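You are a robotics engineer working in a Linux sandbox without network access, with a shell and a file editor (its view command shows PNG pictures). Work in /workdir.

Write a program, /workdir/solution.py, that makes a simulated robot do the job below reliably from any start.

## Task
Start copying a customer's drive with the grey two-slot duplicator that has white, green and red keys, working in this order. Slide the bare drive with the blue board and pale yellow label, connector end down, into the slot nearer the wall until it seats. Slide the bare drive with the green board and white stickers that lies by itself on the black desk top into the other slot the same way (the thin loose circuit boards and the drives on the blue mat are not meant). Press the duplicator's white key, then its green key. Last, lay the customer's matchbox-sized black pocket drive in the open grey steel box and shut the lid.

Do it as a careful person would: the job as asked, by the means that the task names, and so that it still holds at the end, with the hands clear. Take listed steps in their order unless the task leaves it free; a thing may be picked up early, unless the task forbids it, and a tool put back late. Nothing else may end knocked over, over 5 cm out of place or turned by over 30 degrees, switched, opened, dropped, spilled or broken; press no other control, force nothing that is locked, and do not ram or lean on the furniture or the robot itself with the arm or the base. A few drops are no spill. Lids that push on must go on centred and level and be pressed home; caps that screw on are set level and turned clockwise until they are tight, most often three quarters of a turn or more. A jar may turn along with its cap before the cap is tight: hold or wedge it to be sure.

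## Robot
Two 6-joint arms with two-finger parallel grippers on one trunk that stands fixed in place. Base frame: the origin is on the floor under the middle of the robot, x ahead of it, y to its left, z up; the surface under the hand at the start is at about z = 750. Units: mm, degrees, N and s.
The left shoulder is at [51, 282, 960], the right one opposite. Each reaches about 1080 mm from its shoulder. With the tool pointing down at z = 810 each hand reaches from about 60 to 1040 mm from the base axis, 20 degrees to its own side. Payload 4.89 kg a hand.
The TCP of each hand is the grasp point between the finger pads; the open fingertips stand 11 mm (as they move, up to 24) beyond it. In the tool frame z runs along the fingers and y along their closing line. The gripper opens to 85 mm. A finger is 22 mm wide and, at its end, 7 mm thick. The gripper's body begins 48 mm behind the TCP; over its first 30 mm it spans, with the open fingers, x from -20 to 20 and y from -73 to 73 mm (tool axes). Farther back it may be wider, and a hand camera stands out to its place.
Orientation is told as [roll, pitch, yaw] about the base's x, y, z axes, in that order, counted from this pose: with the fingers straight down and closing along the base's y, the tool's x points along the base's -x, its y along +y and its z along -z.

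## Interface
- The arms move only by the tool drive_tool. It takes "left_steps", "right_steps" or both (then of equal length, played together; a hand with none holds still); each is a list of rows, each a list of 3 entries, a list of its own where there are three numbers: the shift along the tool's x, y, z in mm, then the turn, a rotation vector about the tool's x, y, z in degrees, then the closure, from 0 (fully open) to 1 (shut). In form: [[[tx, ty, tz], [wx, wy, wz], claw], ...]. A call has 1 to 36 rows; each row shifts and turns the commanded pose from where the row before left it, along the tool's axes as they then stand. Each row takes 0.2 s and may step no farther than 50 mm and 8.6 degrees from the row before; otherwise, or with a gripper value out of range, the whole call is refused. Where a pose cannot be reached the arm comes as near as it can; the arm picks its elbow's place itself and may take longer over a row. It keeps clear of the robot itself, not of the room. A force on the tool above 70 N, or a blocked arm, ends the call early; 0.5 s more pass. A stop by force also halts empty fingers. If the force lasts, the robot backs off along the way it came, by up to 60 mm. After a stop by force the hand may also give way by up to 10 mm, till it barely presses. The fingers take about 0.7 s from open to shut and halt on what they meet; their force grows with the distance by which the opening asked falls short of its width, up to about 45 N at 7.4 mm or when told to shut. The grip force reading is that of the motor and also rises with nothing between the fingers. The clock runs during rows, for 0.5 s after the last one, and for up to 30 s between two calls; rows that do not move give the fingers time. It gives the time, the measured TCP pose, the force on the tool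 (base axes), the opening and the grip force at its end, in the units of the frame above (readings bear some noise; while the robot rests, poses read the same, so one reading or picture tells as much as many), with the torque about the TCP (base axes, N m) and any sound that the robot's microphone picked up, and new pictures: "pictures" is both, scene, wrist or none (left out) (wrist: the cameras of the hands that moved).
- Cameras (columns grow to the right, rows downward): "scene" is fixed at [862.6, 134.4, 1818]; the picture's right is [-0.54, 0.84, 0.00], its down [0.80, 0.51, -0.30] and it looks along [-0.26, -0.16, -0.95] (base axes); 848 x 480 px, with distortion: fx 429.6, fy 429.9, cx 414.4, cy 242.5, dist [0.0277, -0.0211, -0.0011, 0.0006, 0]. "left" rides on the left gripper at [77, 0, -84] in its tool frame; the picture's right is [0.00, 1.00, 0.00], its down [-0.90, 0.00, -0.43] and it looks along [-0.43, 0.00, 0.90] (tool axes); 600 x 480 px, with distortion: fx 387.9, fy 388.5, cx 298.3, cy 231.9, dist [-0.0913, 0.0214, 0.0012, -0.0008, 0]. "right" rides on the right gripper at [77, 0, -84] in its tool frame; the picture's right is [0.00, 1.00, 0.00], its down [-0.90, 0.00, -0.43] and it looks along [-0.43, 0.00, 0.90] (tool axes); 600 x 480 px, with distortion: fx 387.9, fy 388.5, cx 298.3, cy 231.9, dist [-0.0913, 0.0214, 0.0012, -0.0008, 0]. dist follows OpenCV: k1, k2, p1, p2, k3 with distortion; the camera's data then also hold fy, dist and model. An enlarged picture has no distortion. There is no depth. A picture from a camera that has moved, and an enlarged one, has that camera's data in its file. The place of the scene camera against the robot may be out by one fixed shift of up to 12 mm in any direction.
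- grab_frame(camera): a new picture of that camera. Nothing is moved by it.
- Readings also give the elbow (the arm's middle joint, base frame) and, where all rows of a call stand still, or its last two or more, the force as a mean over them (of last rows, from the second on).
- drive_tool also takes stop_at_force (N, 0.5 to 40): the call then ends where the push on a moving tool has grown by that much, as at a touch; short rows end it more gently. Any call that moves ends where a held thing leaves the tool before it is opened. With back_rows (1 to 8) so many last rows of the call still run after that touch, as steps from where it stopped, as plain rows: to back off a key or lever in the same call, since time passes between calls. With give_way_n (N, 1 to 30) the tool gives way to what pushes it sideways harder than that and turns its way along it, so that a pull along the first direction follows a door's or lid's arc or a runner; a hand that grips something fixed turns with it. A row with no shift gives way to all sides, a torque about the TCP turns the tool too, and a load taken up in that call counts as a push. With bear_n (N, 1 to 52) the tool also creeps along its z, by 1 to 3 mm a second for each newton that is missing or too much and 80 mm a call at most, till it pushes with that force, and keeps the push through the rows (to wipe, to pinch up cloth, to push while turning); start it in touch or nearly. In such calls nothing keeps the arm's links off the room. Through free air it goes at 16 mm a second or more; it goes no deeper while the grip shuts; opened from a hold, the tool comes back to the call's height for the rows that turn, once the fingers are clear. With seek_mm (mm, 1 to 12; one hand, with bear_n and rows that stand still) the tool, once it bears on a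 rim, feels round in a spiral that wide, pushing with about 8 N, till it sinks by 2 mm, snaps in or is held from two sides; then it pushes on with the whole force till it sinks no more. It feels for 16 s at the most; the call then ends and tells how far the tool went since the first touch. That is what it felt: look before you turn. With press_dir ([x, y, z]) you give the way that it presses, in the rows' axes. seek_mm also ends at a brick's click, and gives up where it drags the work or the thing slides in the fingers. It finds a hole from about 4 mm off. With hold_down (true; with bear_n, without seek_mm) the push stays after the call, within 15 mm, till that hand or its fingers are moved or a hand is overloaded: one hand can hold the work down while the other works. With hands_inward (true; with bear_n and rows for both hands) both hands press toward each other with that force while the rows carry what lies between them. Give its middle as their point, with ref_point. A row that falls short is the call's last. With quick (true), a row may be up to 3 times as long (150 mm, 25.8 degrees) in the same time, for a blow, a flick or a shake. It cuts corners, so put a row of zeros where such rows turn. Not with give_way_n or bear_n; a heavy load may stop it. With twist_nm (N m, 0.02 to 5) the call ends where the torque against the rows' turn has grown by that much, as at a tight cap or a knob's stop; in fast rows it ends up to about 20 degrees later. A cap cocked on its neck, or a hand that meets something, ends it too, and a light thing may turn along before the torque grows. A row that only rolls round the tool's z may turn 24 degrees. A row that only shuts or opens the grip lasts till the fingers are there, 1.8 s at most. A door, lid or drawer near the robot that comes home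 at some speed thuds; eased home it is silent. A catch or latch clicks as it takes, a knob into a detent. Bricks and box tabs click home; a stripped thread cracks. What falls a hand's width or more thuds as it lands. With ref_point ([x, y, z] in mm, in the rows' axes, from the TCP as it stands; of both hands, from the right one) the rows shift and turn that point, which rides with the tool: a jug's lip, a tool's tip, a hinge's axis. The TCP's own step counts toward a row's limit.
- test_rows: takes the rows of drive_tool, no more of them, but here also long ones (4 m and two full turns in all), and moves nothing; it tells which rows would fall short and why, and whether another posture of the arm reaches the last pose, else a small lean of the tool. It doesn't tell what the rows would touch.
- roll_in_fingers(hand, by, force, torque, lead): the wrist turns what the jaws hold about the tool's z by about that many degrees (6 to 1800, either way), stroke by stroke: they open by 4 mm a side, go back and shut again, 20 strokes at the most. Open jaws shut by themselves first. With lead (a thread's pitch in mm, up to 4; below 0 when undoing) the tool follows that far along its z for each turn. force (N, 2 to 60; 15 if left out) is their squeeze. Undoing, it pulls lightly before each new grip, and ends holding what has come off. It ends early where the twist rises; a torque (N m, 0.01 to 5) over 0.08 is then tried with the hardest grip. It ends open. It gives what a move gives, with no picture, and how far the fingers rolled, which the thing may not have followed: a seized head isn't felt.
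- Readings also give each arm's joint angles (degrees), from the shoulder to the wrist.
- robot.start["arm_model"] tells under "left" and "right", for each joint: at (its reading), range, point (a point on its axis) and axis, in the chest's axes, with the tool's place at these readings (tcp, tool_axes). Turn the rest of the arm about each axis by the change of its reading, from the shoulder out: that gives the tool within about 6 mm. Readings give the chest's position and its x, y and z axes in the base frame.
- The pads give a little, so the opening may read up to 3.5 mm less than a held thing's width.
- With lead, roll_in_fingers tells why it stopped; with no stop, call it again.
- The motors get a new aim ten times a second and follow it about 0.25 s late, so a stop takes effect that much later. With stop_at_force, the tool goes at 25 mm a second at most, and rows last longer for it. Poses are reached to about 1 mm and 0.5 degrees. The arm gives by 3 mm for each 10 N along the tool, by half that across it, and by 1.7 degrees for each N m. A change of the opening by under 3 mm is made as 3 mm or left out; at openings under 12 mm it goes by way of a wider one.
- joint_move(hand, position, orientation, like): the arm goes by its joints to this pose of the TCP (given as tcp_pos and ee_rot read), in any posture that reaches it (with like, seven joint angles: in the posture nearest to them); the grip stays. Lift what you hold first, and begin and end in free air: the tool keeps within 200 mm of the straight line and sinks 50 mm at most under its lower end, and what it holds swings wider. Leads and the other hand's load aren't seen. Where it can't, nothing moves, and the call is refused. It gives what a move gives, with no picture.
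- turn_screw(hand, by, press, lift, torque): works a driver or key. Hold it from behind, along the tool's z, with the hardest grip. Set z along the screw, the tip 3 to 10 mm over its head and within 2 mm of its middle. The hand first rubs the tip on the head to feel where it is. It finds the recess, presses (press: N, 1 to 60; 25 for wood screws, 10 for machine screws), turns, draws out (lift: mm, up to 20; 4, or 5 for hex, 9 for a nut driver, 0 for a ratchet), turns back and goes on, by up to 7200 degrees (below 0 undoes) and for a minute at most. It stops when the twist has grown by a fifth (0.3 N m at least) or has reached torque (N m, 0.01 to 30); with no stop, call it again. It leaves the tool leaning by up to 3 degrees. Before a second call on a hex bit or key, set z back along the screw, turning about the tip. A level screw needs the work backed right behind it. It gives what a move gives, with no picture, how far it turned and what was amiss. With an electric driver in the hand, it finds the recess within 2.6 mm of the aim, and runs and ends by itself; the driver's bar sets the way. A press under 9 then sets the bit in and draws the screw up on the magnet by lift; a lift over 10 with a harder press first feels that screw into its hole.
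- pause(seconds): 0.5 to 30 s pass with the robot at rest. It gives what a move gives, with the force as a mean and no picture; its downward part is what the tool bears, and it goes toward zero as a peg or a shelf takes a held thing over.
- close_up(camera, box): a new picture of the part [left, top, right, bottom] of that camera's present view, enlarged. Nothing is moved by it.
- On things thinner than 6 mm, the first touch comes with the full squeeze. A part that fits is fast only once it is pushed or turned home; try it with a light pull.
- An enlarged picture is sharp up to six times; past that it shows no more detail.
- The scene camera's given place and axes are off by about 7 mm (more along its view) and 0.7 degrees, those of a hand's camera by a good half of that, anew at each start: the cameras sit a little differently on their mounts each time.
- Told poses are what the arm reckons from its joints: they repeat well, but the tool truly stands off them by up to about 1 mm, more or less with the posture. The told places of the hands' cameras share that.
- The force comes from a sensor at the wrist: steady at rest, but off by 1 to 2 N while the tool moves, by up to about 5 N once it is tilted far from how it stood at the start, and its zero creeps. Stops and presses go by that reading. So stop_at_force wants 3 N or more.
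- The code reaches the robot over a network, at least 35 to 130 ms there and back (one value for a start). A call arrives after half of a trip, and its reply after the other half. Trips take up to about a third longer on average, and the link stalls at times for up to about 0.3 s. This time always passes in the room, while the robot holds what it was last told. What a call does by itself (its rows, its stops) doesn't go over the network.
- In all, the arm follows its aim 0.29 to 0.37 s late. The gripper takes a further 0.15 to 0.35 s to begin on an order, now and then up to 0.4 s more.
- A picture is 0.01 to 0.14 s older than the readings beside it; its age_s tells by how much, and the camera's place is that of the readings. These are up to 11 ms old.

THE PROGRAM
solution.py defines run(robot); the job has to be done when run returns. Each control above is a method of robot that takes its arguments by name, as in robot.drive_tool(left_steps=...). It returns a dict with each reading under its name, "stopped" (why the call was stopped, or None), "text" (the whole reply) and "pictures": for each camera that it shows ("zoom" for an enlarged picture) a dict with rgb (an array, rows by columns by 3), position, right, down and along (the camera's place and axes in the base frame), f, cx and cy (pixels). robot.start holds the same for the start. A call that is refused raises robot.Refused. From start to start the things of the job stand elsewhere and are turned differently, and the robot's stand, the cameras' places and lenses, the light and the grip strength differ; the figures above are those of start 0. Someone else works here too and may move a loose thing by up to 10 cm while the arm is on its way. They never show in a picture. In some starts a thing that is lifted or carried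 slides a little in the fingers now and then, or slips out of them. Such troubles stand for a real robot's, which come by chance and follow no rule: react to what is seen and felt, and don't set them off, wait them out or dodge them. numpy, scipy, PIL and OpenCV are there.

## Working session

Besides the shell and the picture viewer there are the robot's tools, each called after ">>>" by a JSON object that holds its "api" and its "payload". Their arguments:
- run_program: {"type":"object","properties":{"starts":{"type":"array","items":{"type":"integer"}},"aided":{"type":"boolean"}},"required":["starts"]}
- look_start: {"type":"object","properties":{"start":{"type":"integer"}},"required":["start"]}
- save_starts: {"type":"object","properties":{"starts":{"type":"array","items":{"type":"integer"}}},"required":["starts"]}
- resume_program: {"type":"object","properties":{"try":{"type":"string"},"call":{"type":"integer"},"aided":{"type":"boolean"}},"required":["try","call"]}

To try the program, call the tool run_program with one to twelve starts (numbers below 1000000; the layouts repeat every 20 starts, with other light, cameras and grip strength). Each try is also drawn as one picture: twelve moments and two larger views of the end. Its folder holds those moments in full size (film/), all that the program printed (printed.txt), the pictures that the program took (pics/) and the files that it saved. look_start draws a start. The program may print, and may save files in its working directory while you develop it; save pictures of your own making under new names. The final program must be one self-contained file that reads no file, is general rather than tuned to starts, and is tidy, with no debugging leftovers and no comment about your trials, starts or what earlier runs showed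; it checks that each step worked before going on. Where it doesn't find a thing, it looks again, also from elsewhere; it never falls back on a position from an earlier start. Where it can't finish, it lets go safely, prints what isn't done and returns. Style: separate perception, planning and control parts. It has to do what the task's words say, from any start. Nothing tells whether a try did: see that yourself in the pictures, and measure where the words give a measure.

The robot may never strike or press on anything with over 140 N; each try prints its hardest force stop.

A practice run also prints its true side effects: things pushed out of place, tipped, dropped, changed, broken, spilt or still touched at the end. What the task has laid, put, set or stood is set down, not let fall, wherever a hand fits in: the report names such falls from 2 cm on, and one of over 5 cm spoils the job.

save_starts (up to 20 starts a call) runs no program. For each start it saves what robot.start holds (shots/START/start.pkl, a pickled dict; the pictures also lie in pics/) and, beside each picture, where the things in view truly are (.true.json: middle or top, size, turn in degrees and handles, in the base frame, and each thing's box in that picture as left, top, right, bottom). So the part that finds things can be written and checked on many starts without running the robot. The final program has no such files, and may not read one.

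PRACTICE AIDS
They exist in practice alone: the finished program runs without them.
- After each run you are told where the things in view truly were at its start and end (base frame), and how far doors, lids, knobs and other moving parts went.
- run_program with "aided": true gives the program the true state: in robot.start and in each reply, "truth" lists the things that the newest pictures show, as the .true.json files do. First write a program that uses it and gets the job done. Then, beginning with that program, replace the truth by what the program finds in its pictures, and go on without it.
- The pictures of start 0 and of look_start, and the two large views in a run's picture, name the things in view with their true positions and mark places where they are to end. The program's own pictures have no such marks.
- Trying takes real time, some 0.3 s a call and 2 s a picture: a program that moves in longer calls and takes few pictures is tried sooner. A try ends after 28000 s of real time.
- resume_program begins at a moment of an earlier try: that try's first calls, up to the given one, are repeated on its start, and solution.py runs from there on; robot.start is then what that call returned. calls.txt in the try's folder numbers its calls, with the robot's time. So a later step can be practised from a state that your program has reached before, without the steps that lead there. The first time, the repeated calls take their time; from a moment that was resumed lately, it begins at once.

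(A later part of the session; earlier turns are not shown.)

View /workdir/pics/a.png

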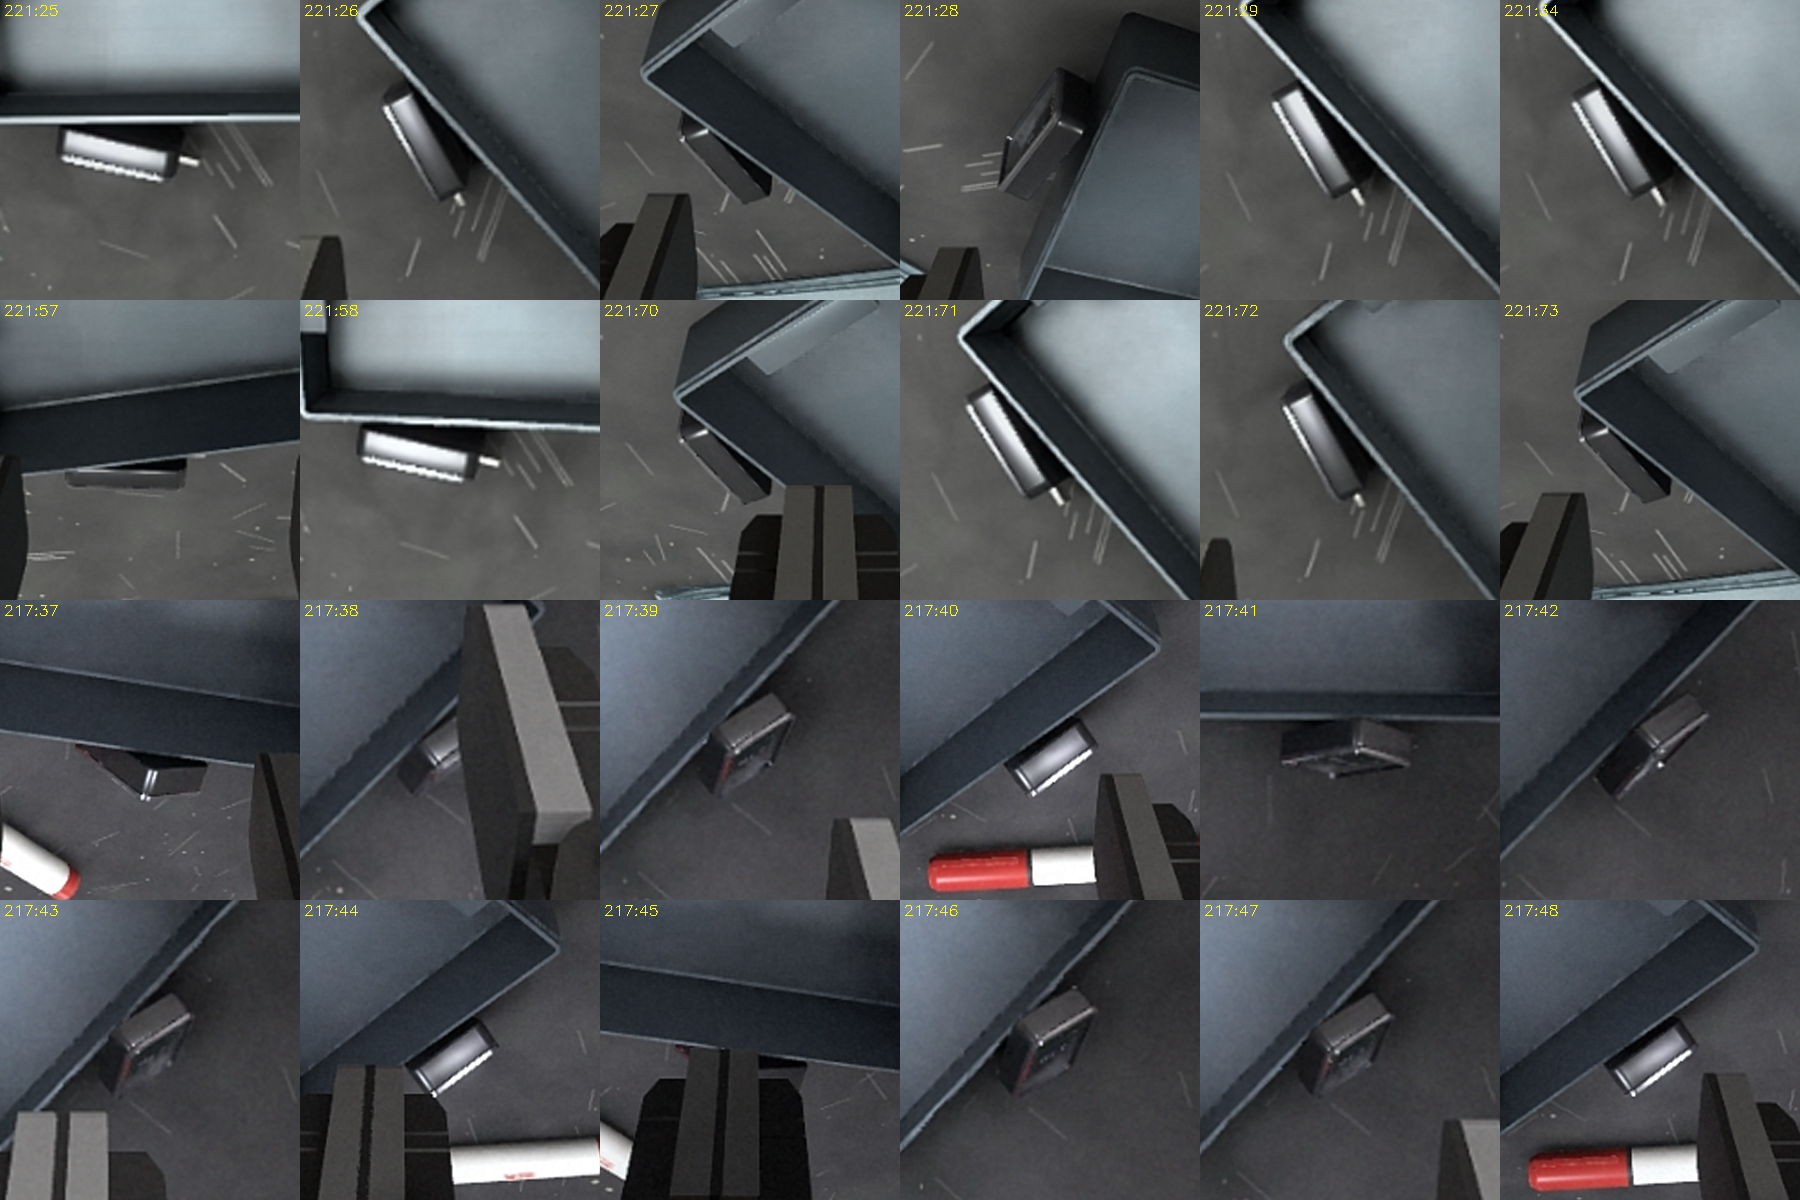

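```bash
cd /workdir; wc -l src/*.py; cat build.sh; cat src/a_head.py src/b_cam.py src/c_shape.py
```

```text
   84 src/a_head.py
  101 src/b_cam.py
  306 src/c_shape.py
  151 src/d_see.py
  341 src/e_plan.py
  273 src/f_hand.py
  388 src/g_job.py
   98 src/z_dev.py
 1742 total
#!/bin/sh
cd /workdir
cat src/[a-g]_*.py > solution.py
[ "$1" = final ] || cat src/z_dev.py >> solution.py
python -c "exec(open('solution.py').read())" && rm -f log.txt && wc -l solution.py
"""Load and start a drive duplicator, then put a pocket drive away in a steel box.

Lengths are in mm, angles in degrees and forces in N. A pose is a 4x4 matrix in the base frame.
"""
import itertools
from collections import namedtuple
from contextlib import suppress

import cv2
import numpy as np
from scipy.optimize import least_squares, minimize
from scipy.spatial.transform import Rotation

DESK = 750.0


# ======================================================================================
# Geometry
# ======================================================================================

def shift(x=0.0, y=0.0, z=0.0):
    pose = np.eye(4)
    pose[:3, 3] = x, y, z
    return pose


def turn(x=0.0, y=0.0, z=0.0):
    """The pose turned by this rotation vector."""
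    pose = np.eye(4)
    pose[:3, :3] = Rotation.from_rotvec([x, y, z], degrees=True).as_matrix()
    return pose


def nudge(step):
    """The pose of a step: three shifts, then a rotation vector."""
    return shift(*step[:3]) @ turn(*step[3:])


def step_between(start, end):
    """The step, in the axes of start, that leads from start to end."""
    change = np.linalg.inv(start) @ end
    return np.r_[change[:3, 3], Rotation.from_matrix(change[:3, :3]).as_rotvec(degrees=True)]


def apart(first, second):
    """Distance and angle between two poses."""
    step = step_between(first, second)
    return np.linalg.norm(step[:3]), np.linalg.norm(step[3:])


def is_near(first, second, distance, angle):
    between = apart(first, second)
    return between[0] < distance and between[1] < angle


def carry(pose, points):
    """Points given in the pose's own frame, in the frame that the pose is given in."""
    return np.asarray(points, float) @ pose[:3, :3].T + pose[:3, 3]


def raised(pose, height):
    return shift(z=height) @ pose


def at_height(pose, height):
    return raised(pose, height - pose[2, 3])


def level(position, yaw):
    return shift(*position) @ turn(z=yaw)


def yaw_of(pose):
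    return np.degrees(np.arctan2(pose[1, 0], pose[0, 0]))


def unit(vectors):
    return vectors / np.maximum(np.linalg.norm(vectors, axis=-1, keepdims=True), 1e-9)


def swing_between(start, end):
    """The shortest rotation vector that takes one direction to another."""
    normal = np.cross(start, end)
    return unit(normal) * np.degrees(np.arctan2(np.linalg.norm(normal), np.dot(start, end)))


# ======================================================================================
# Perception
# ======================================================================================

class View:
    """A picture with its camera. The mount is a step that corrects the camera's told place."""

    def __init__(self, picture, mount=np.zeros(6)):
        self.rgb = picture["rgb"]
        self.lab = cv2.cvtColor(self.rgb.astype(np.float32) / 255, cv2.COLOR_RGB2Lab)
        self.told = shift(*picture["position"])
        axes = np.c_[picture["right"], picture["down"], picture["along"]]
        self.told[:3, :3] = Rotation.from_matrix(axes).as_matrix()
        self.pose = self.told @ nudge(mount)
        self.focal = np.array([picture["f"], picture.get("fy", picture["f"])])
        self.middle = np.array([picture["cx"], picture["cy"]])
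        self.distortion = np.array(picture.get("dist", np.zeros(5)), float)
        self.clear = np.zeros(self.rgb.shape[:2], np.uint8)
        self.clear[2:-2, 2:-2] = 1

    def project(self, points):
        """Pixels of points; those behind or far beside the camera come out off the picture."""
        local = (points - self.pose[:3, 3]) @ self.pose[:3, :3]
        depth = np.maximum(local[..., 2], 1e-3)
        x, y = np.clip(local[..., 0] / depth, -1.5, 1.5), np.clip(local[..., 1] / depth, -1.5, 1.5)
        k1, k2, p1, p2, k3 = self.distortion
        r2 = x * x + y * y
        radial = 1 + r2 * (k1 + r2 * (k2 + r2 * k3))
        bent = np.stack([x * radial + 2 * p1 * x * y + p2 * (r2 + 2 * x * x),
                         y * radial + 2 * p2 * x * y + p1 * (r2 + 2 * y * y)], -1)
        return bent * self.focal + self.middle

    def rays(self, pixels):
        """Unit directions of pixels in the camera's own axes."""
        matrix = np.diag([*self.focal, 1.0])
        matrix[:2, 2] = self.middle
        flat = cv2.undistortPoints(np.float64(pixels).reshape(-1, 1, 2), matrix, self.distortion)
        return unit(np.c_[flat.reshape(-1, 2), np.ones(len(flat))])

    def scale(self, point):
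        """Pixels per mm at a point."""
        return self.focal[0] / max((point - self.pose[:3, 3]) @ self.pose[:3, 2], 1.0)

    def hide(self, corners):
        """Leave out of account what lies behind the body with these corners."""
        cv2.fillConvexPoly(self.clear, cv2.convexHull(np.int32(self.project(corners))), 0)

    def shows(self, pixels):
        return cv2.remap(self.clear, pixels.astype(np.float32), None, cv2.INTER_NEAREST) > 0

    def colours(self, pixels):
        """Lab colours at a two-dimensional array of pixels."""
        return cv2.remap(self.lab, pixels.astype(np.float32), None, cv2.INTER_LINEAR,
                         borderMode=cv2.BORDER_REPLICATE)

    def flatten(self, pose, half, grain):
        """The pose's XY plane as seen from straight above; columns run along X, rows along Y."""
        return self.colours(self.project(carry(pose, lattice(half, grain))))


def lattice(half, grain):
    """The middles of square cells that cover a level rectangle with these half sizes."""
    counts = [2 * int(round(size / grain)) for size in half]
    x, y = np.meshgrid(*[(np.arange(count) - (count - 1) / 2) * grain for count in counts])
    return np.stack([x, y, 0 * x], -1)


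def calibrate_mount(views):
    """The mount error of a hand camera that makes its rays to common features meet, or None."""
    sift = cv2.SIFT_create(contrastThreshold=0.015)
    features = [sift.detectAndCompute(cv2.cvtColor(view.rgb, cv2.COLOR_RGB2GRAY), None) for view in views]

    def misses(mount, first, second, rays, others):
        one, two = first.told @ nudge(mount), second.told @ nudge(mount)
        rays, others, base = rays @ one[:3, :3].T, others @ two[:3, :3].T, two[:3, 3] - one[:3, 3]
        across = np.cross(rays, others)
        sine = np.maximum(np.linalg.norm(across, axis=1), 1e-6)
        reach = np.sum(np.cross(base, others) * across, axis=1) / sine ** 2
        return across @ base / sine, one[2, 3] + reach * rays[:, 2], sine

    pairs = []
    for i, j in itertools.combinations(range(len(views)), 2):
        found = cv2.BFMatcher().knnMatch(features[i][1], features[j][1], k=2)
        found = [best for best, second in found if best.distance < 0.7 * second.distance]
        if len(found) >= 8:
            rays = views[i].rays([features[i][0][match.queryIdx].pt for match in found])
            others = views[j].rays([features[j][0][match.trainIdx].pt for match in found])
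            miss, height, sine = misses(np.zeros(6), views[i], views[j], rays, others)
            good = (np.abs(miss) < 20) & (np.abs(height - DESK - 20) < 70) & (sine > 0.1)
            if good.sum() >= 6:
                pairs.append((views[i], views[j], rays[good][:150], others[good][:150]))
    if len(pairs) < 4:
        return None

    def residuals(mount):
        return np.concatenate([misses(mount, *pair)[0] for pair in pairs] + [mount / [3, 3, 3, 0.3, 0.3, 0.3]])

    result = least_squares(residuals, np.zeros(6), loss="soft_l1", f_scale=0.3)
    return result.x if np.median(np.abs(result.fun)) < 1.0 else None


def to_lab(rgb):
    return cv2.cvtColor(np.float32([[rgb]]) / 255, cv2.COLOR_RGB2Lab)[0, 0]


def steepness(lab, blur):
    """By what share the brightness changes from cell to cell."""
    return np.hypot(*np.gradient(cv2.GaussianBlur(np.log(lab[..., 0] + 8), (0, 0), blur)))


def oblong(x0, x1, y0, y1, z0=0.0, z1=None):
    """Corners, counterclockwise; the side at x0 lies at height z0, that at x1 at z1."""
    z1 = z0 if z1 is None else z1
    return [(x0, y0, z0), (x1, y0, z1), (x1, y1, z1), (x0, y1, z0)]


def disc(x, y, radius):
    return [(x + radius * np.cos(a), y + radius * np.sin(a), 0.0) for a in np.arange(12) * np.pi / 6]


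def outline(*corners):
    return [(x, y, 0.0) for x, y in corners]


def block(x, y, z):
    """The corners of a block with these ranges."""
    return np.array(list(itertools.product(x, y, z)), float)


def edge_samples(corners, closed=True, spacing=2.5):
    """Points along the sides of a polygon, clear of its corners, and the sides' directions."""
    corners = np.array(corners, float)
    points, directions = [], []
    for start, end in list(zip(corners, np.roll(corners, -1, 0)))[:len(corners) - (not closed)]:
        count = max(1, int(np.linalg.norm(end - start) / spacing) - 1)
        points += [start + (end - start) * (i + 1) / (count + 1) for i in range(count)]
        directions += [unit(end - start)] * count
    return np.array(points), np.array(directions)


# Points on edges, the edges' directions, and the change of colour from an edge's left to its right.
# A change of zero stands for any change.
Edges = namedtuple("Edges", "points directions contrasts")


def plain_edges(corners, closed=False, spacing=4.0):
    points, directions = edge_samples(corners, closed, spacing)
    return Edges(points, directions, np.zeros_like(points))


def moved_edges(pose, edges):
    return Edges(carry(pose, edges.points), edges.directions @ pose[:3, :3].T, edges.contrasts)


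def joined_edges(*parts):
    return Edges(*map(np.concatenate, zip(*parts)))


class Shape:
    """The top face of a thing, painted as coloured patches round its middle.

    Patches have sharp edges, smudges (such as lettering) have none. For the search, grain is the size
    of a cell, and shading that is broader than detail is left out. A thing that can be turned over has
    a second shape as its back.
    """
    FINE, CANVAS = 0.25, (90, 84)
    DESK_COLOUR = (75, 75, 77)
    LEAST_SHOWN = 0.25

    def __init__(self, name, height, half, grain, detail, least_likeness, patches, smudges=(), more_edges=(),
                 back=None):
        self.name, self.height, self.half = name, height, np.array(half)
        self.grain, self.detail, self.least_likeness = grain, detail, least_likeness
        self.back, self.over = back, shift(z=-height) @ turn(x=180)
        x, y, _ = np.concatenate([corners for _, corners in patches]).T
        self.corners = block((x.min(), x.max()), (y.min(), y.max()), (-height, 0))
        self.length, self.width = np.ptp(x), np.ptp(y)
        painted = self.paint(patches)
        self.edges = joined_edges(*[self.patch_edges(painted, corners) for _, corners in patches], *more_edges)
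        painted = cv2.blur(self.paint([*patches, *smudges]), (int(grain / self.FINE),) * 2)
        self.spots = lattice(half, grain)
        self.colours = self.sample(painted, self.spots)
        self.template = self.pattern(self.colours)

    def paint(self, patches):
        canvas = np.full(lattice(self.CANVAS, self.FINE).shape, to_lab(self.DESK_COLOUR), np.float32)
        for colour, corners in patches:
            cv2.fillPoly(canvas, [self.cells(np.array(corners))], to_lab(colour).tolist())
        return canvas

    def cells(self, points):
        return np.int32((points[..., :2] + self.CANVAS) / self.FINE)

    def sample(self, painted, points):
        cells = self.cells(points)
        return painted[cells[..., 1], cells[..., 0]]

    def patch_edges(self, painted, corners):
        points, directions = edge_samples(corners)
        rightward = 0.6 * np.cross(directions, [0, 0, 1])
        right, left = (self.sample(painted, points + side * rightward) for side in (1, -1))
        change = np.linalg.norm(right - left, axis=1)
        contrasts = unit(right - left) * (change > 10)[:, None]
        return Edges(points[change > 4], directions[change > 4], contrasts[change > 4])

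    def pattern(self, lab):
        """A flattened picture, reduced to what tells this shape from others under any light."""
        smooth = cv2.GaussianBlur(lab, (0, 0), 0.8)
        relief = smooth[..., 0] - cv2.GaussianBlur(smooth[..., 0], (0, 0), self.detail / self.grain)
        knee = 0.6 * self.detail
        return np.dstack([knee * np.tanh(relief / knee), smooth[..., 1], smooth[..., 2]])

    def face_toward(self, view, pose):
        """The face that the camera sees of the thing at this pose, and that face's pose in the thing's frame."""
        from_behind = (view.pose - pose)[:3, 3] @ pose[:3, 2] < 0
        return (self.back, self.over) if self.back and from_behind else (self, np.eye(4))


class PlainShape(Shape):
    """A glossy face without markings. It may look darker or lighter than its ground, so only its contour counts."""
    LEAST_SHOWN = 0.8

    def pattern(self, lab):
        return np.tanh(steepness(lab, 0.8) / 0.06)[..., None]


BLACK, DARK, WHITE, GOLD = (18, 18, 20), (62, 62, 64), (235, 236, 235), (200, 165, 85)
CONNECTOR = [(DARK, oblong(44.0, 49.8, -27.0, 19.1)),
             (GOLD, oblong(45.6, 49.8, -8.1, 16.1)), (GOLD, oblong(45.6, 49.8, -24.6, -12.0))]
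CONNECTOR_PINS = [((150, 185, 185), oblong(39.6, 43.1, -8.1, 16.1)),
                  ((150, 185, 185), oblong(39.6, 43.1, -24.6, -12.0))]

# A drive's frame: on its board's face, X toward the connector. Both drives have the same kind of cover.
COVER = Shape("drive cover", 9.5, (54, 40), 2.0, 25, 0.7, [
    (WHITE, oblong(-34.8, 49.8, -34.6, 34.6)), ((50, 115, 180), oblong(-49.5, -34.8, -34.6, 34.6))],
    [((130, 165, 205), oblong(-44.5, -38.5, -30, 12)), ((95, 95, 95), oblong(-29.5, -14.5, -30, -2)),
     ((175, 175, 175), oblong(-29.5, -14.5, -2, 12.5)), ((185, 185, 185), oblong(-10.5, -6, -30, 19)),
     ((140, 140, 140), oblong(26.3, 38.8, -24, 24))])
OLD_DRIVE = Shape("blue drive", 9.5, (54, 40), 2.0, 25, 0.7, [
    ((185, 185, 190), oblong(-49.8, 49.8, -35, 35)),
    ((45, 130, 180), oblong(-16.2, 44.9, -33, 33)),
    *CONNECTOR,
    (DARK, oblong(12.1, 29.9, -6.9, 8.9)), (DARK, oblong(15.9, 26, 13.7, 30.5)),
    (DARK, oblong(-8.1, 1.9, 11.4, 21.1)),
    ((220, 205, 145), outline((-35, 25.6), (-26.4, -28), (-9.6, -25.4), (-18.1, 28.2)))], CONNECTOR_PINS, back=COVER)
NEW_DRIVE = Shape("green drive", 9.5, (54, 40), 2.0, 25, 0.7, [
    ((60, 61, 62), oblong(-49.8, 49.8, -35, 35)),
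    ((65, 155, 95), outline((45.9, -33), (45.9, 33), (-47.4, 33), (-47.4, 1.9), (-31.6, -2), (-17.6, -11.7),
                            (-16.4, -22.2), (-8.4, -27.2), (-6.4, -33))),
    *CONNECTOR,
    (WHITE, oblong(2.2, 21.4, 13.4, 26.6)), (WHITE, oblong(-21, -7.8, -2, 32.2)),
    (WHITE, oblong(-48.9, -34.8, -26.6, -6.5)), (WHITE, oblong(24.4, 29, -22.4, -17.9)),
    ((200, 180, 172), disc(7.7, 0, 11.4)), (WHITE, disc(-25.9, -19, 3.5))], CONNECTOR_PINS, back=COVER)

# The pocket drive's frame: on the middle of its body, X toward the plug.
POCKET_BACK = PlainShape("pocket drive's back", 10.0, (30, 17), 1.0, None, 0.6, [
    ((55, 55, 57), oblong(-21.4, 21.4, -15, 15)), ((200, 195, 192), oblong(21.4, 28.4, -2.6, 6, -4))])
POCKET_DRIVE = Shape("pocket drive", 10.0, (21, 14), 1.0, 4, 0.55, [
    ((90, 90, 92), oblong(-21.4, 21.4, -15, 15)), ((22, 25, 25), oblong(-19, 19, -12.9, 12.9)),
    ((72, 82, 88), oblong(-9, 8, -9.4, 9.4)), ((160, 155, 148), oblong(21.4, 27.6, -6, 2.6, -2))],
    [((42, 47, 53), oblong(-8, 7, -8.4, 8.4)), ((110, 88, 68), oblong(-17.8, -14.3, -10, 10.3)),
     ((135, 142, 152), oblong(-2.4, 2, -5.8, 1.4)), ((115, 122, 132), oblong(-2.4, 2, 3.7, 6)),
     ((42, 62, 48), oblong(-12.2, -9.8, -12.5, 12.5)), ((42, 62, 48), oblong(11, 12.8, -12.5, 7))], back=POCKET_BACK)

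# The duplicator's frame: on the middle of its top, X from the keys toward the wall.
FAR_SLOT, NEAR_SLOT, SLOT_DEPTH = 28.0, -6.0, 36.0
KEY_X, KEY_TOP, WHITE_KEY, GREEN_KEY, RED_KEY = -35.0, 3.0, 44.0, 0.0, -44.0
LETTERING = (150, 152, 152)
DUPLICATOR = Shape("duplicator", 58.0, (56, 80), 2.0, 25, 0.7, [
    ((60, 63, 67), oblong(-52, 52, -75, 75)),
    *[(BLACK, oblong(x - 6.2, x + 6.2, -36.6, 36.6)) for x in (FAR_SLOT, NEAR_SLOT)],
    *[(colour, oblong(KEY_X - 7, KEY_X + 7, y - 11, y + 11, 0.5, 2.5))
      for colour, y in ((WHITE, WHITE_KEY), ((55, 170, 90), GREEN_KEY), ((230, 65, 50), RED_KEY))]],
    [*[(LETTERING, oblong(-21.5, -16.5, y - 12, y + 12)) for y in (WHITE_KEY, GREEN_KEY, RED_KEY)],
     *[(LETTERING, oblong(x - 2.5, x + 2.5, 39.5, 70.5)) for x in (FAR_SLOT, NEAR_SLOT)],
     ((110, 112, 114), oblong(9.5, 13.5, -45, 45)), ((115, 125, 135), oblong(40.5, 46.5, -20, 20))])

# The box's frame: in the middle of its rim, X toward the hinge. The lid's frame: on the hinge, X toward the tab.
BOX_FLOOR, HINGE_X, TAB_REACH, LID_OPEN = -27.5, 70.0, 150.0, 110.0
LID_EDGES = plain_edges(outline((1, 49), (139, 49), (139, 14.5), (TAB_REACH, 14.5),
                                (TAB_REACH, -14.5), (139, -14.5), (139, -49), (1, -49)))


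def lid_pose(angle):
    """The lid's frame in the box's."""
    return shift(HINGE_X, 0, 4.5) @ turn(z=180) @ turn(y=-angle)


BOX = Shape("steel box", 30.5, (76, 56), 1.5, 4, 0.45, [
    ((140, 145, 152), oblong(-70, 70, -50, 50)), ((60, 64, 70), oblong(-67.8, 67.8, -47.8, 47.8)),
    ((140, 145, 152), oblong(-68, -59, -20, 20, -2))], more_edges=[moved_edges(lid_pose(LID_OPEN), LID_EDGES)])
SHUT_BOX = Shape("shut box", 37.0, (86, 56), 2.0, 8, 0.7, [
    ((125, 135, 145), oblong(-69, 69, -49, 49)), ((130, 140, 150), oblong(-80, -69, -14.5, 14.5)),
    ((200, 200, 200), disc(-50, 0, 10.2))],
    [((120, 120, 120), disc(-50, 0, 5)), ((165, 170, 178), oblong(-27.5, -23, -35, 36)),
     ((185, 190, 195), oblong(4, 11, -35, 36))])


def edge_responses(view, edges, pose, reach):
    """Edge strength across each edge in view, pixel by pixel up to reach on either side."""
    points = carry(pose, edges.points)
    pixels = view.project(points)
    along = unit(view.project(carry(pose, edges.points + edges.directions)) - pixels)
    across = np.c_[-along[:, 1], along[:, 0]]
    shown = view.shows(pixels[:, None])[:, 0]
    places = pixels[:, None] + np.arange(-reach - 1, reach + 2)[None, :, None] * across[:, None]
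    spread = max(1.0, 0.7 * view.scale(pose[:3, 3]))
    profile = np.mean([view.colours(places + side * spread * along[:, None]) for side in (-1, 0, 1)], axis=0)
    change = profile[:, 2:] - profile[:, :-2]
    strength = np.where(edges.contrasts.any(axis=1)[:, None], np.einsum("ijk,ik->ij", change, edges.contrasts),
                        np.linalg.norm(change * [1, 0.5, 0.5], axis=2))
    return shown, pixels, across, strength


def edge_offsets(view, edges, pose, reach):
    """For each edge point the most likely edge within reach: its offset in pixels and a weight from 0 to 1."""
    shown, pixels, across, strength = edge_responses(view, edges, pose, reach + 1)
    before, middle, after = strength[:, :-2], strength[:, 1:-1], strength[:, 2:]
    offsets = np.arange(-reach, reach + 1)
    peaks = np.where((middle >= before) & (middle >= after), np.maximum(middle, 0), 0)
    best = np.argmax(np.sqrt(peaks) * np.exp(-0.5 * (offsets / reach) ** 2), axis=1)
    before, middle, after, peak = (values[np.arange(len(best)), best] for values in (before, middle, after, peaks))
    fraction = np.clip(0.5 * (after - before) / np.maximum(2 * middle - before - after, 1e-3), -0.5, 0.5)
    return shown, pixels, across, offsets[best] + fraction, shown * np.clip((peak - 1.5) / 3, 0, 1)


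# A fitted pose, the share of the edges in view that were found there, and the share that was in view.
Fit = namedtuple("Fit", "pose support shown")
ON_DESK, FROM_AFAR, ANYHOW = (20, 20, 2, 0.3, 0.3, 10), (20, 20, 10, 0.5, 0.5, 10), (20, 20, 20, 10, 10, 10)


def fit(view, edges, guess, freedom, reach):
    """Draw a model onto the picture's edges. Freedom tells how far each part of a step may stray."""
    pose, scale = guess, view.scale(guess[:3, 3])
    tolerance = max(0.8, 0.5 * scale)
    for shrink in (1, 1, 0.7, 0.5, 0.35, 0.25):
        span = int(np.ceil(max(2 * tolerance, reach * shrink * scale)))
        shown, pixels, across, offsets, weights = edge_offsets(view, edges, pose, span)
        slopes = np.stack([np.sum((view.project(carry(pose @ nudge(0.1 * axis), edges.points)) - pixels) * across, 1)
                           for axis in np.eye(6)], 1) / 0.1
        stiffness = np.diag((3 * tolerance / np.asarray(freedom, float)) ** 2)
        strayed, step = step_between(guess, pose), np.zeros(6)
        for softness in (span / 2, span / 3, span / 4, span / 4):
            robust = weights / (1 + ((offsets - slopes @ step) / softness) ** 2) ** 2
            step = np.linalg.solve(slopes.T * robust @ slopes + stiffness,
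                                   slopes.T * robust @ offsets - stiffness @ strayed)
        pose = pose @ nudge(step)
    found = weights * (np.abs(offsets - slopes @ step) < tolerance)
    return Fit(pose, found.sum() / max(shown.sum(), 1), shown.mean())


def likeness(view, shape, pose):
    """How well the picture's pattern at this pose agrees with the shape's, from -1 to 1."""
    pixels = view.project(carry(pose, shape.spots))
    shown = view.shows(pixels)
    if shown.mean() < 0.15:
        return 0.0
    seen, meant = shape.pattern(view.colours(pixels))[shown], shape.template[shown]
    return float(unit((seen - seen.mean(0)).ravel()) @ unit((meant - meant.mean(0)).ravel()))


def likeliest_near(view, shape, guess):
    """The pose, however tilted, in the guess's neighbourhood at which the picture looks most like the shape."""
    sight = unit((guess - view.pose)[:3, 3])

    def varied(change):
        return shift(*15 * change[0] * sight) @ guess @ nudge(change[1:] @ [[3, 0, 0, 0, 0, 0], [0, 3, 0, 0, 0, 0],
                                                                            [0, 0, 0, 12, 0, 0], [0, 0, 0, 0, 12, 0],
                                                                            [0, 0, 0, 0, 0, 4]])

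    options = {"initial_simplex": np.eye(7, 6) - 0.15, "maxfev": 250}
    return varied(minimize(lambda change: -likeness(view, shape, varied(change)), np.zeros(6),
                           method="Nelder-Mead", options=options).x)


def matches(view, shape, plane, radius, coarseness=1):
    """Scores and poses in a plane, within radius of its origin, where the picture looks like the shape."""
    def shrunk(image, times):
        return cv2.resize(image, None, fx=1 / times, fy=1 / times, interpolation=cv2.INTER_AREA)

    grain = shape.grain * coarseness
    half = grain * np.ceil((radius + np.linalg.norm(shape.half)) / grain)
    flat = shrunk(shape.pattern(shrunk(view.flatten(plane, (half, half), shape.grain / 2), 2)), coarseness)
    template, size = shrunk(shape.template, coarseness), len(flat)
    for yaw in np.linspace(0, 360, int(2.2 * np.linalg.norm(shape.half) / grain), endpoint=False):
        turned = cv2.warpAffine(flat, cv2.getRotationMatrix2D(((size - 1) / 2,) * 2, yaw, 1), (size, size))
        scores = np.nan_to_num(cv2.matchTemplate(turned, template, cv2.TM_CCOEFF_NORMED), posinf=0)
        peaks = (scores == cv2.dilate(scores, np.ones((9, 9)))) & (scores > 0.15 * coarseness) & (scores < 0.99)
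        axes = plane @ turn(z=yaw)
        for row, column in np.argwhere(peaks):
            place = (np.array([column, row]) - (np.array(scores.shape[::-1]) - 1) / 2) * grain
            if np.hypot(*place) < radius:
                yield scores[row, column], axes @ shift(*place)


def best_distinct(view, hits, count):
    """The best scoring poses in view that differ from each other."""
    poses = []
    for _, pose in sorted(hits, key=lambda hit: -hit[0]):
        known = any(is_near(pose, other, 12, 25) for other in poses)
        if not known and view.shows(view.project(pose[None, None, :3, 3])).all():
            poses.append(pose)
        if len(poses) == count:
            break
    return poses
```

```bash
cd /workdir; cut -c1-200 src/d_see.py
```

```text
def is_off_the_mat(view, shape, pose):
    """Whether the ground round a thing lacks the strong colour of the blue mat."""
    ring, _ = edge_samples(oblong(*(np.outer(shape.half + 12, [-1, 1]).ravel())))
    colours = view.colours(view.project(carry(level([*pose[:2, 3], DESK], yaw_of(pose)), ring))[None])[0]
    return np.median(np.hypot(colours[:, 1], colours[:, 2])) < 27


def confirm(view, shape, guess, freedom=ON_DESK, expected=False):
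    """The thing's pose close to the guess, with a score; the pose is None if the thing is not there.

    Less proof is asked where the thing is expected, since such views are close, slanted and partly hidden.
    """
    face, over = shape.face_toward(view, guess)
    rough = fit(view, face.edges, guess @ over, freedom, reach=5.0)
    result = fit(view, face.edges, rough.pose, freedom, reach=2.0)
    alike = likeness(view, face, result.pose)
    proof = min(alike / face.least_likeness, result.shown / face.LEAST_SHOWN)
    sure = proof > (0.7 if expected else 1) and result.support > 0.45 and result.shown > 0.25
    return (result.pose @ over if sure else None), alike * result.support * result.shown


def surest(found):
    """The pose with the best score among those that were confirmed, or None."""
    found = [(pose, score) for pose, score in found if pose is not None]
    return max(found, key=lambda entry: entry[1])[0] if found else None


def bottom_of(shape, pose):
    return carry(pose, shape.corners)[:, 2].min()


def lies_flat(shape, pose):
    return carry(pose, shape.corners)[:, 2].max() < DESK + shape.height + 4


def laid_flat(shape, pose):
    """The pose made level on the desk, with the same face up."""
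    lying = level([*pose[:2, 3], DESK + shape.height], yaw_of(pose))
    return lying if pose[2, 2] > 0 else lying @ shape.over


def locate(view, shape, middle, radius, freedom=ON_DESK, expected=False):
    """The pose of a thing where it lies face up on the desk within radius of the middle, or None."""
    guesses = best_distinct(view, matches(view, shape, shift(*middle, DESK + shape.height), radius), 20)
    guesses += [guess @ turn(z=180) for guess in guesses[:2]]
    pose = surest(confirm(view, shape, guess, freedom, expected) for guess in guesses
                  if is_off_the_mat(view, shape, guess))
    return None if pose is None else laid_flat(shape, pose)


def settled(view, shape, pose):
    """The pose turned onto its lowest side, and moved along the line of sight until it rests on the desk."""
    upward = max([*pose[:3, :3].T, *-pose[:3, :3].T], key=lambda axis: axis[2])
    resting = pose @ turn(*swing_between(upward @ pose[:3, :3], pose[2, :3]))
    sight = (pose - view.pose)[:3, 3]
    return shift(*sight * (DESK - bottom_of(shape, resting)) / sight[2]) @ resting


def confirm_fallen(view, shape, guess, expected=False):
    """Like confirm, for a thing that may rest squarely on any side or lean. A plain face does not show a lean."""
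    face, over = shape.face_toward(view, guess)
    resting = settled(view, face, guess @ over)
    freedom = np.ravel(np.reshape(ON_DESK, (2, 3)) @ np.abs(resting[:3, :3]))
    pose, score = confirm(view, shape, resting @ over, freedom, expected)
    found = [(pose, score * (1 + 15 / shape.length))]  # The smaller the face, the less a lean can be trusted.
    if not isinstance(face, PlainShape):
        found.append(confirm(view, shape, guess, ANYHOW, expected))
    return max(found, key=lambda entry: entry[1] * (entry[0] is not None))


def locate_fallen(view, shape, middle, radius):
    """The pose of a thing that may lie, lean or stand in any way near the middle, or None."""
    def may_rest(pose):
        return -20 < bottom_of(shape, pose) - DESK < DUPLICATOR.height + 20

    def search(face, over, planes, reach, coarseness, count):
        hits = sorted((hit for plane in planes for hit in matches(view, face, plane, reach, coarseness)),
                      key=lambda hit: -hit[0])
        for hit in best_distinct(view, (hit for hit in hits[:600] if may_rest(hit[1])), count):
            yield from (confirm_fallen(view, shape, guess @ over) for guess in (hit, likeliest_near(view, face, hit))
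                        if may_rest(guess) and is_off_the_mat(view, shape, guess))

    centre = shift(*middle, DESK + 30)
    slopes = [np.eye(4)] + [turn(z=heading) @ turn(y=tilt) for tilt in (35, 65, 90) for heading in range(0, 360, 45)]
    slanted = [centre @ slope @ shift(z=offset) for slope in slopes for offset in (-90, -55, -20, 15, 50, 85)
               if unit((view.pose - centre)[:3, 3]) @ slope[:3, 2] > 0.5]
    stages = [([shift(*middle, ground + shape.height)], radius, 1, 6) for ground in (DESK, DESK + DUPLICATOR.height)]
    for stage in (*stages, (slanted, shape.length + 50, 2, 12)):
        for face, over in ((shape, np.eye(4)), (shape.back, shape.over)):
            pose = surest(search(face, over, *stage))
            if pose is not None:
                return pose
    return None


def locate_drive_near(view, shape, guesses):
    """The pose of a drive that is held or stands in a slot, starting from the most fitting guess, or None."""
    face, over = shape.face_toward(view, guesses[0])
    guess = max(guesses, key=lambda pose: likeness(view, face, pose @ over))
    return confirm(view, shape, guess, (6, 4, 5, 1.5, 6, 1.5), expected=True)[0]


def has_moved(view, shape, pose):
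    """Whether enough of a thing's place is in view to tell that its edges are no longer there."""
    result = fit(view, shape.edges, pose, ON_DESK, reach=4.0)
    return result.shown > 0.25 and (result.support < 0.45 or apart(result.pose, pose)[0] > 6)


def holds_pocket_drive(view, box):
    """Whether something with sharp contrasts lies on the box's plain floor, clear of where the catch is mirrored."""
    lab = view.flatten(box @ shift(12, 0, BOX_FLOOR + 5), (44, 38), 0.5)
    return np.sum(steepness(lab, 1.5) > 0.05) > 400


def lid_angle(view, box):
    """How far the raised lid stands open, or None if it cannot be made out."""
    def strength(angle):
        shown, _, _, responses = edge_responses(view, LID_EDGES, box @ lid_pose(angle), 2)
        return np.mean(shown * np.minimum(responses.max(axis=1), 6))

    view.hide(carry(box, BOX.corners * [1.06, 1.08, 1]))  # The rim looks like a lid seen edge on.
    angle = max(np.arange(70, 120, 0.5), key=strength)
    return angle if strength(angle) > 1.8 else None


def word_pattern(lit):
    """The lit part of a mask, brought to one size and blurred, for comparing words."""
    left, top, width, height = cv2.boundingRect(lit)
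    word = cv2.resize(np.float32(lit[top:top + height, left:left + width]), (140, 24), interpolation=cv2.INTER_AREA)
    word = cv2.GaussianBlur(word, (0, 0), 2.0)
    return unit((word - word.mean()).ravel())


def read_display(view, duplicator):
    """The first word on the duplicator's display, or None if it is none of the known ones."""
    lab = view.flatten(duplicator @ shift(-52, 0, -20) @ turn(y=90) @ turn(z=-90), (50, 11), 0.25)
    glow = lab[..., 0] - lab[..., 1]
    lit = np.uint8(glow > max(40, 0.65 * np.percentile(glow, 98)))
    _, _, stats, _ = cv2.connectedComponentsWithStats(lit)
    letters = sorted((left, left + width, height) for left, _, width, height, _ in stats[1:] if height > 20)
    if not letters:
        return None
    ends = [end for (_, end, height), (start, _, _) in zip(letters, letters[1:]) if start - end > 0.3 * height]
    seen = word_pattern(lit[:, letters[0][0]:min([*ends, letters[-1][1]])].copy())
    scores = {word: seen @ word_pattern(cv2.putText(np.zeros((90, 400), np.uint8), word, (10, 70),
                                                    cv2.FONT_HERSHEY_SIMPLEX, 2, 1, 7))
              for word in ("STANDBY", "READY", "CLONING", "CLONED")}
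    word = max(scores, key=scores.get)
    return word if scores[word] > 0.4 else None
```

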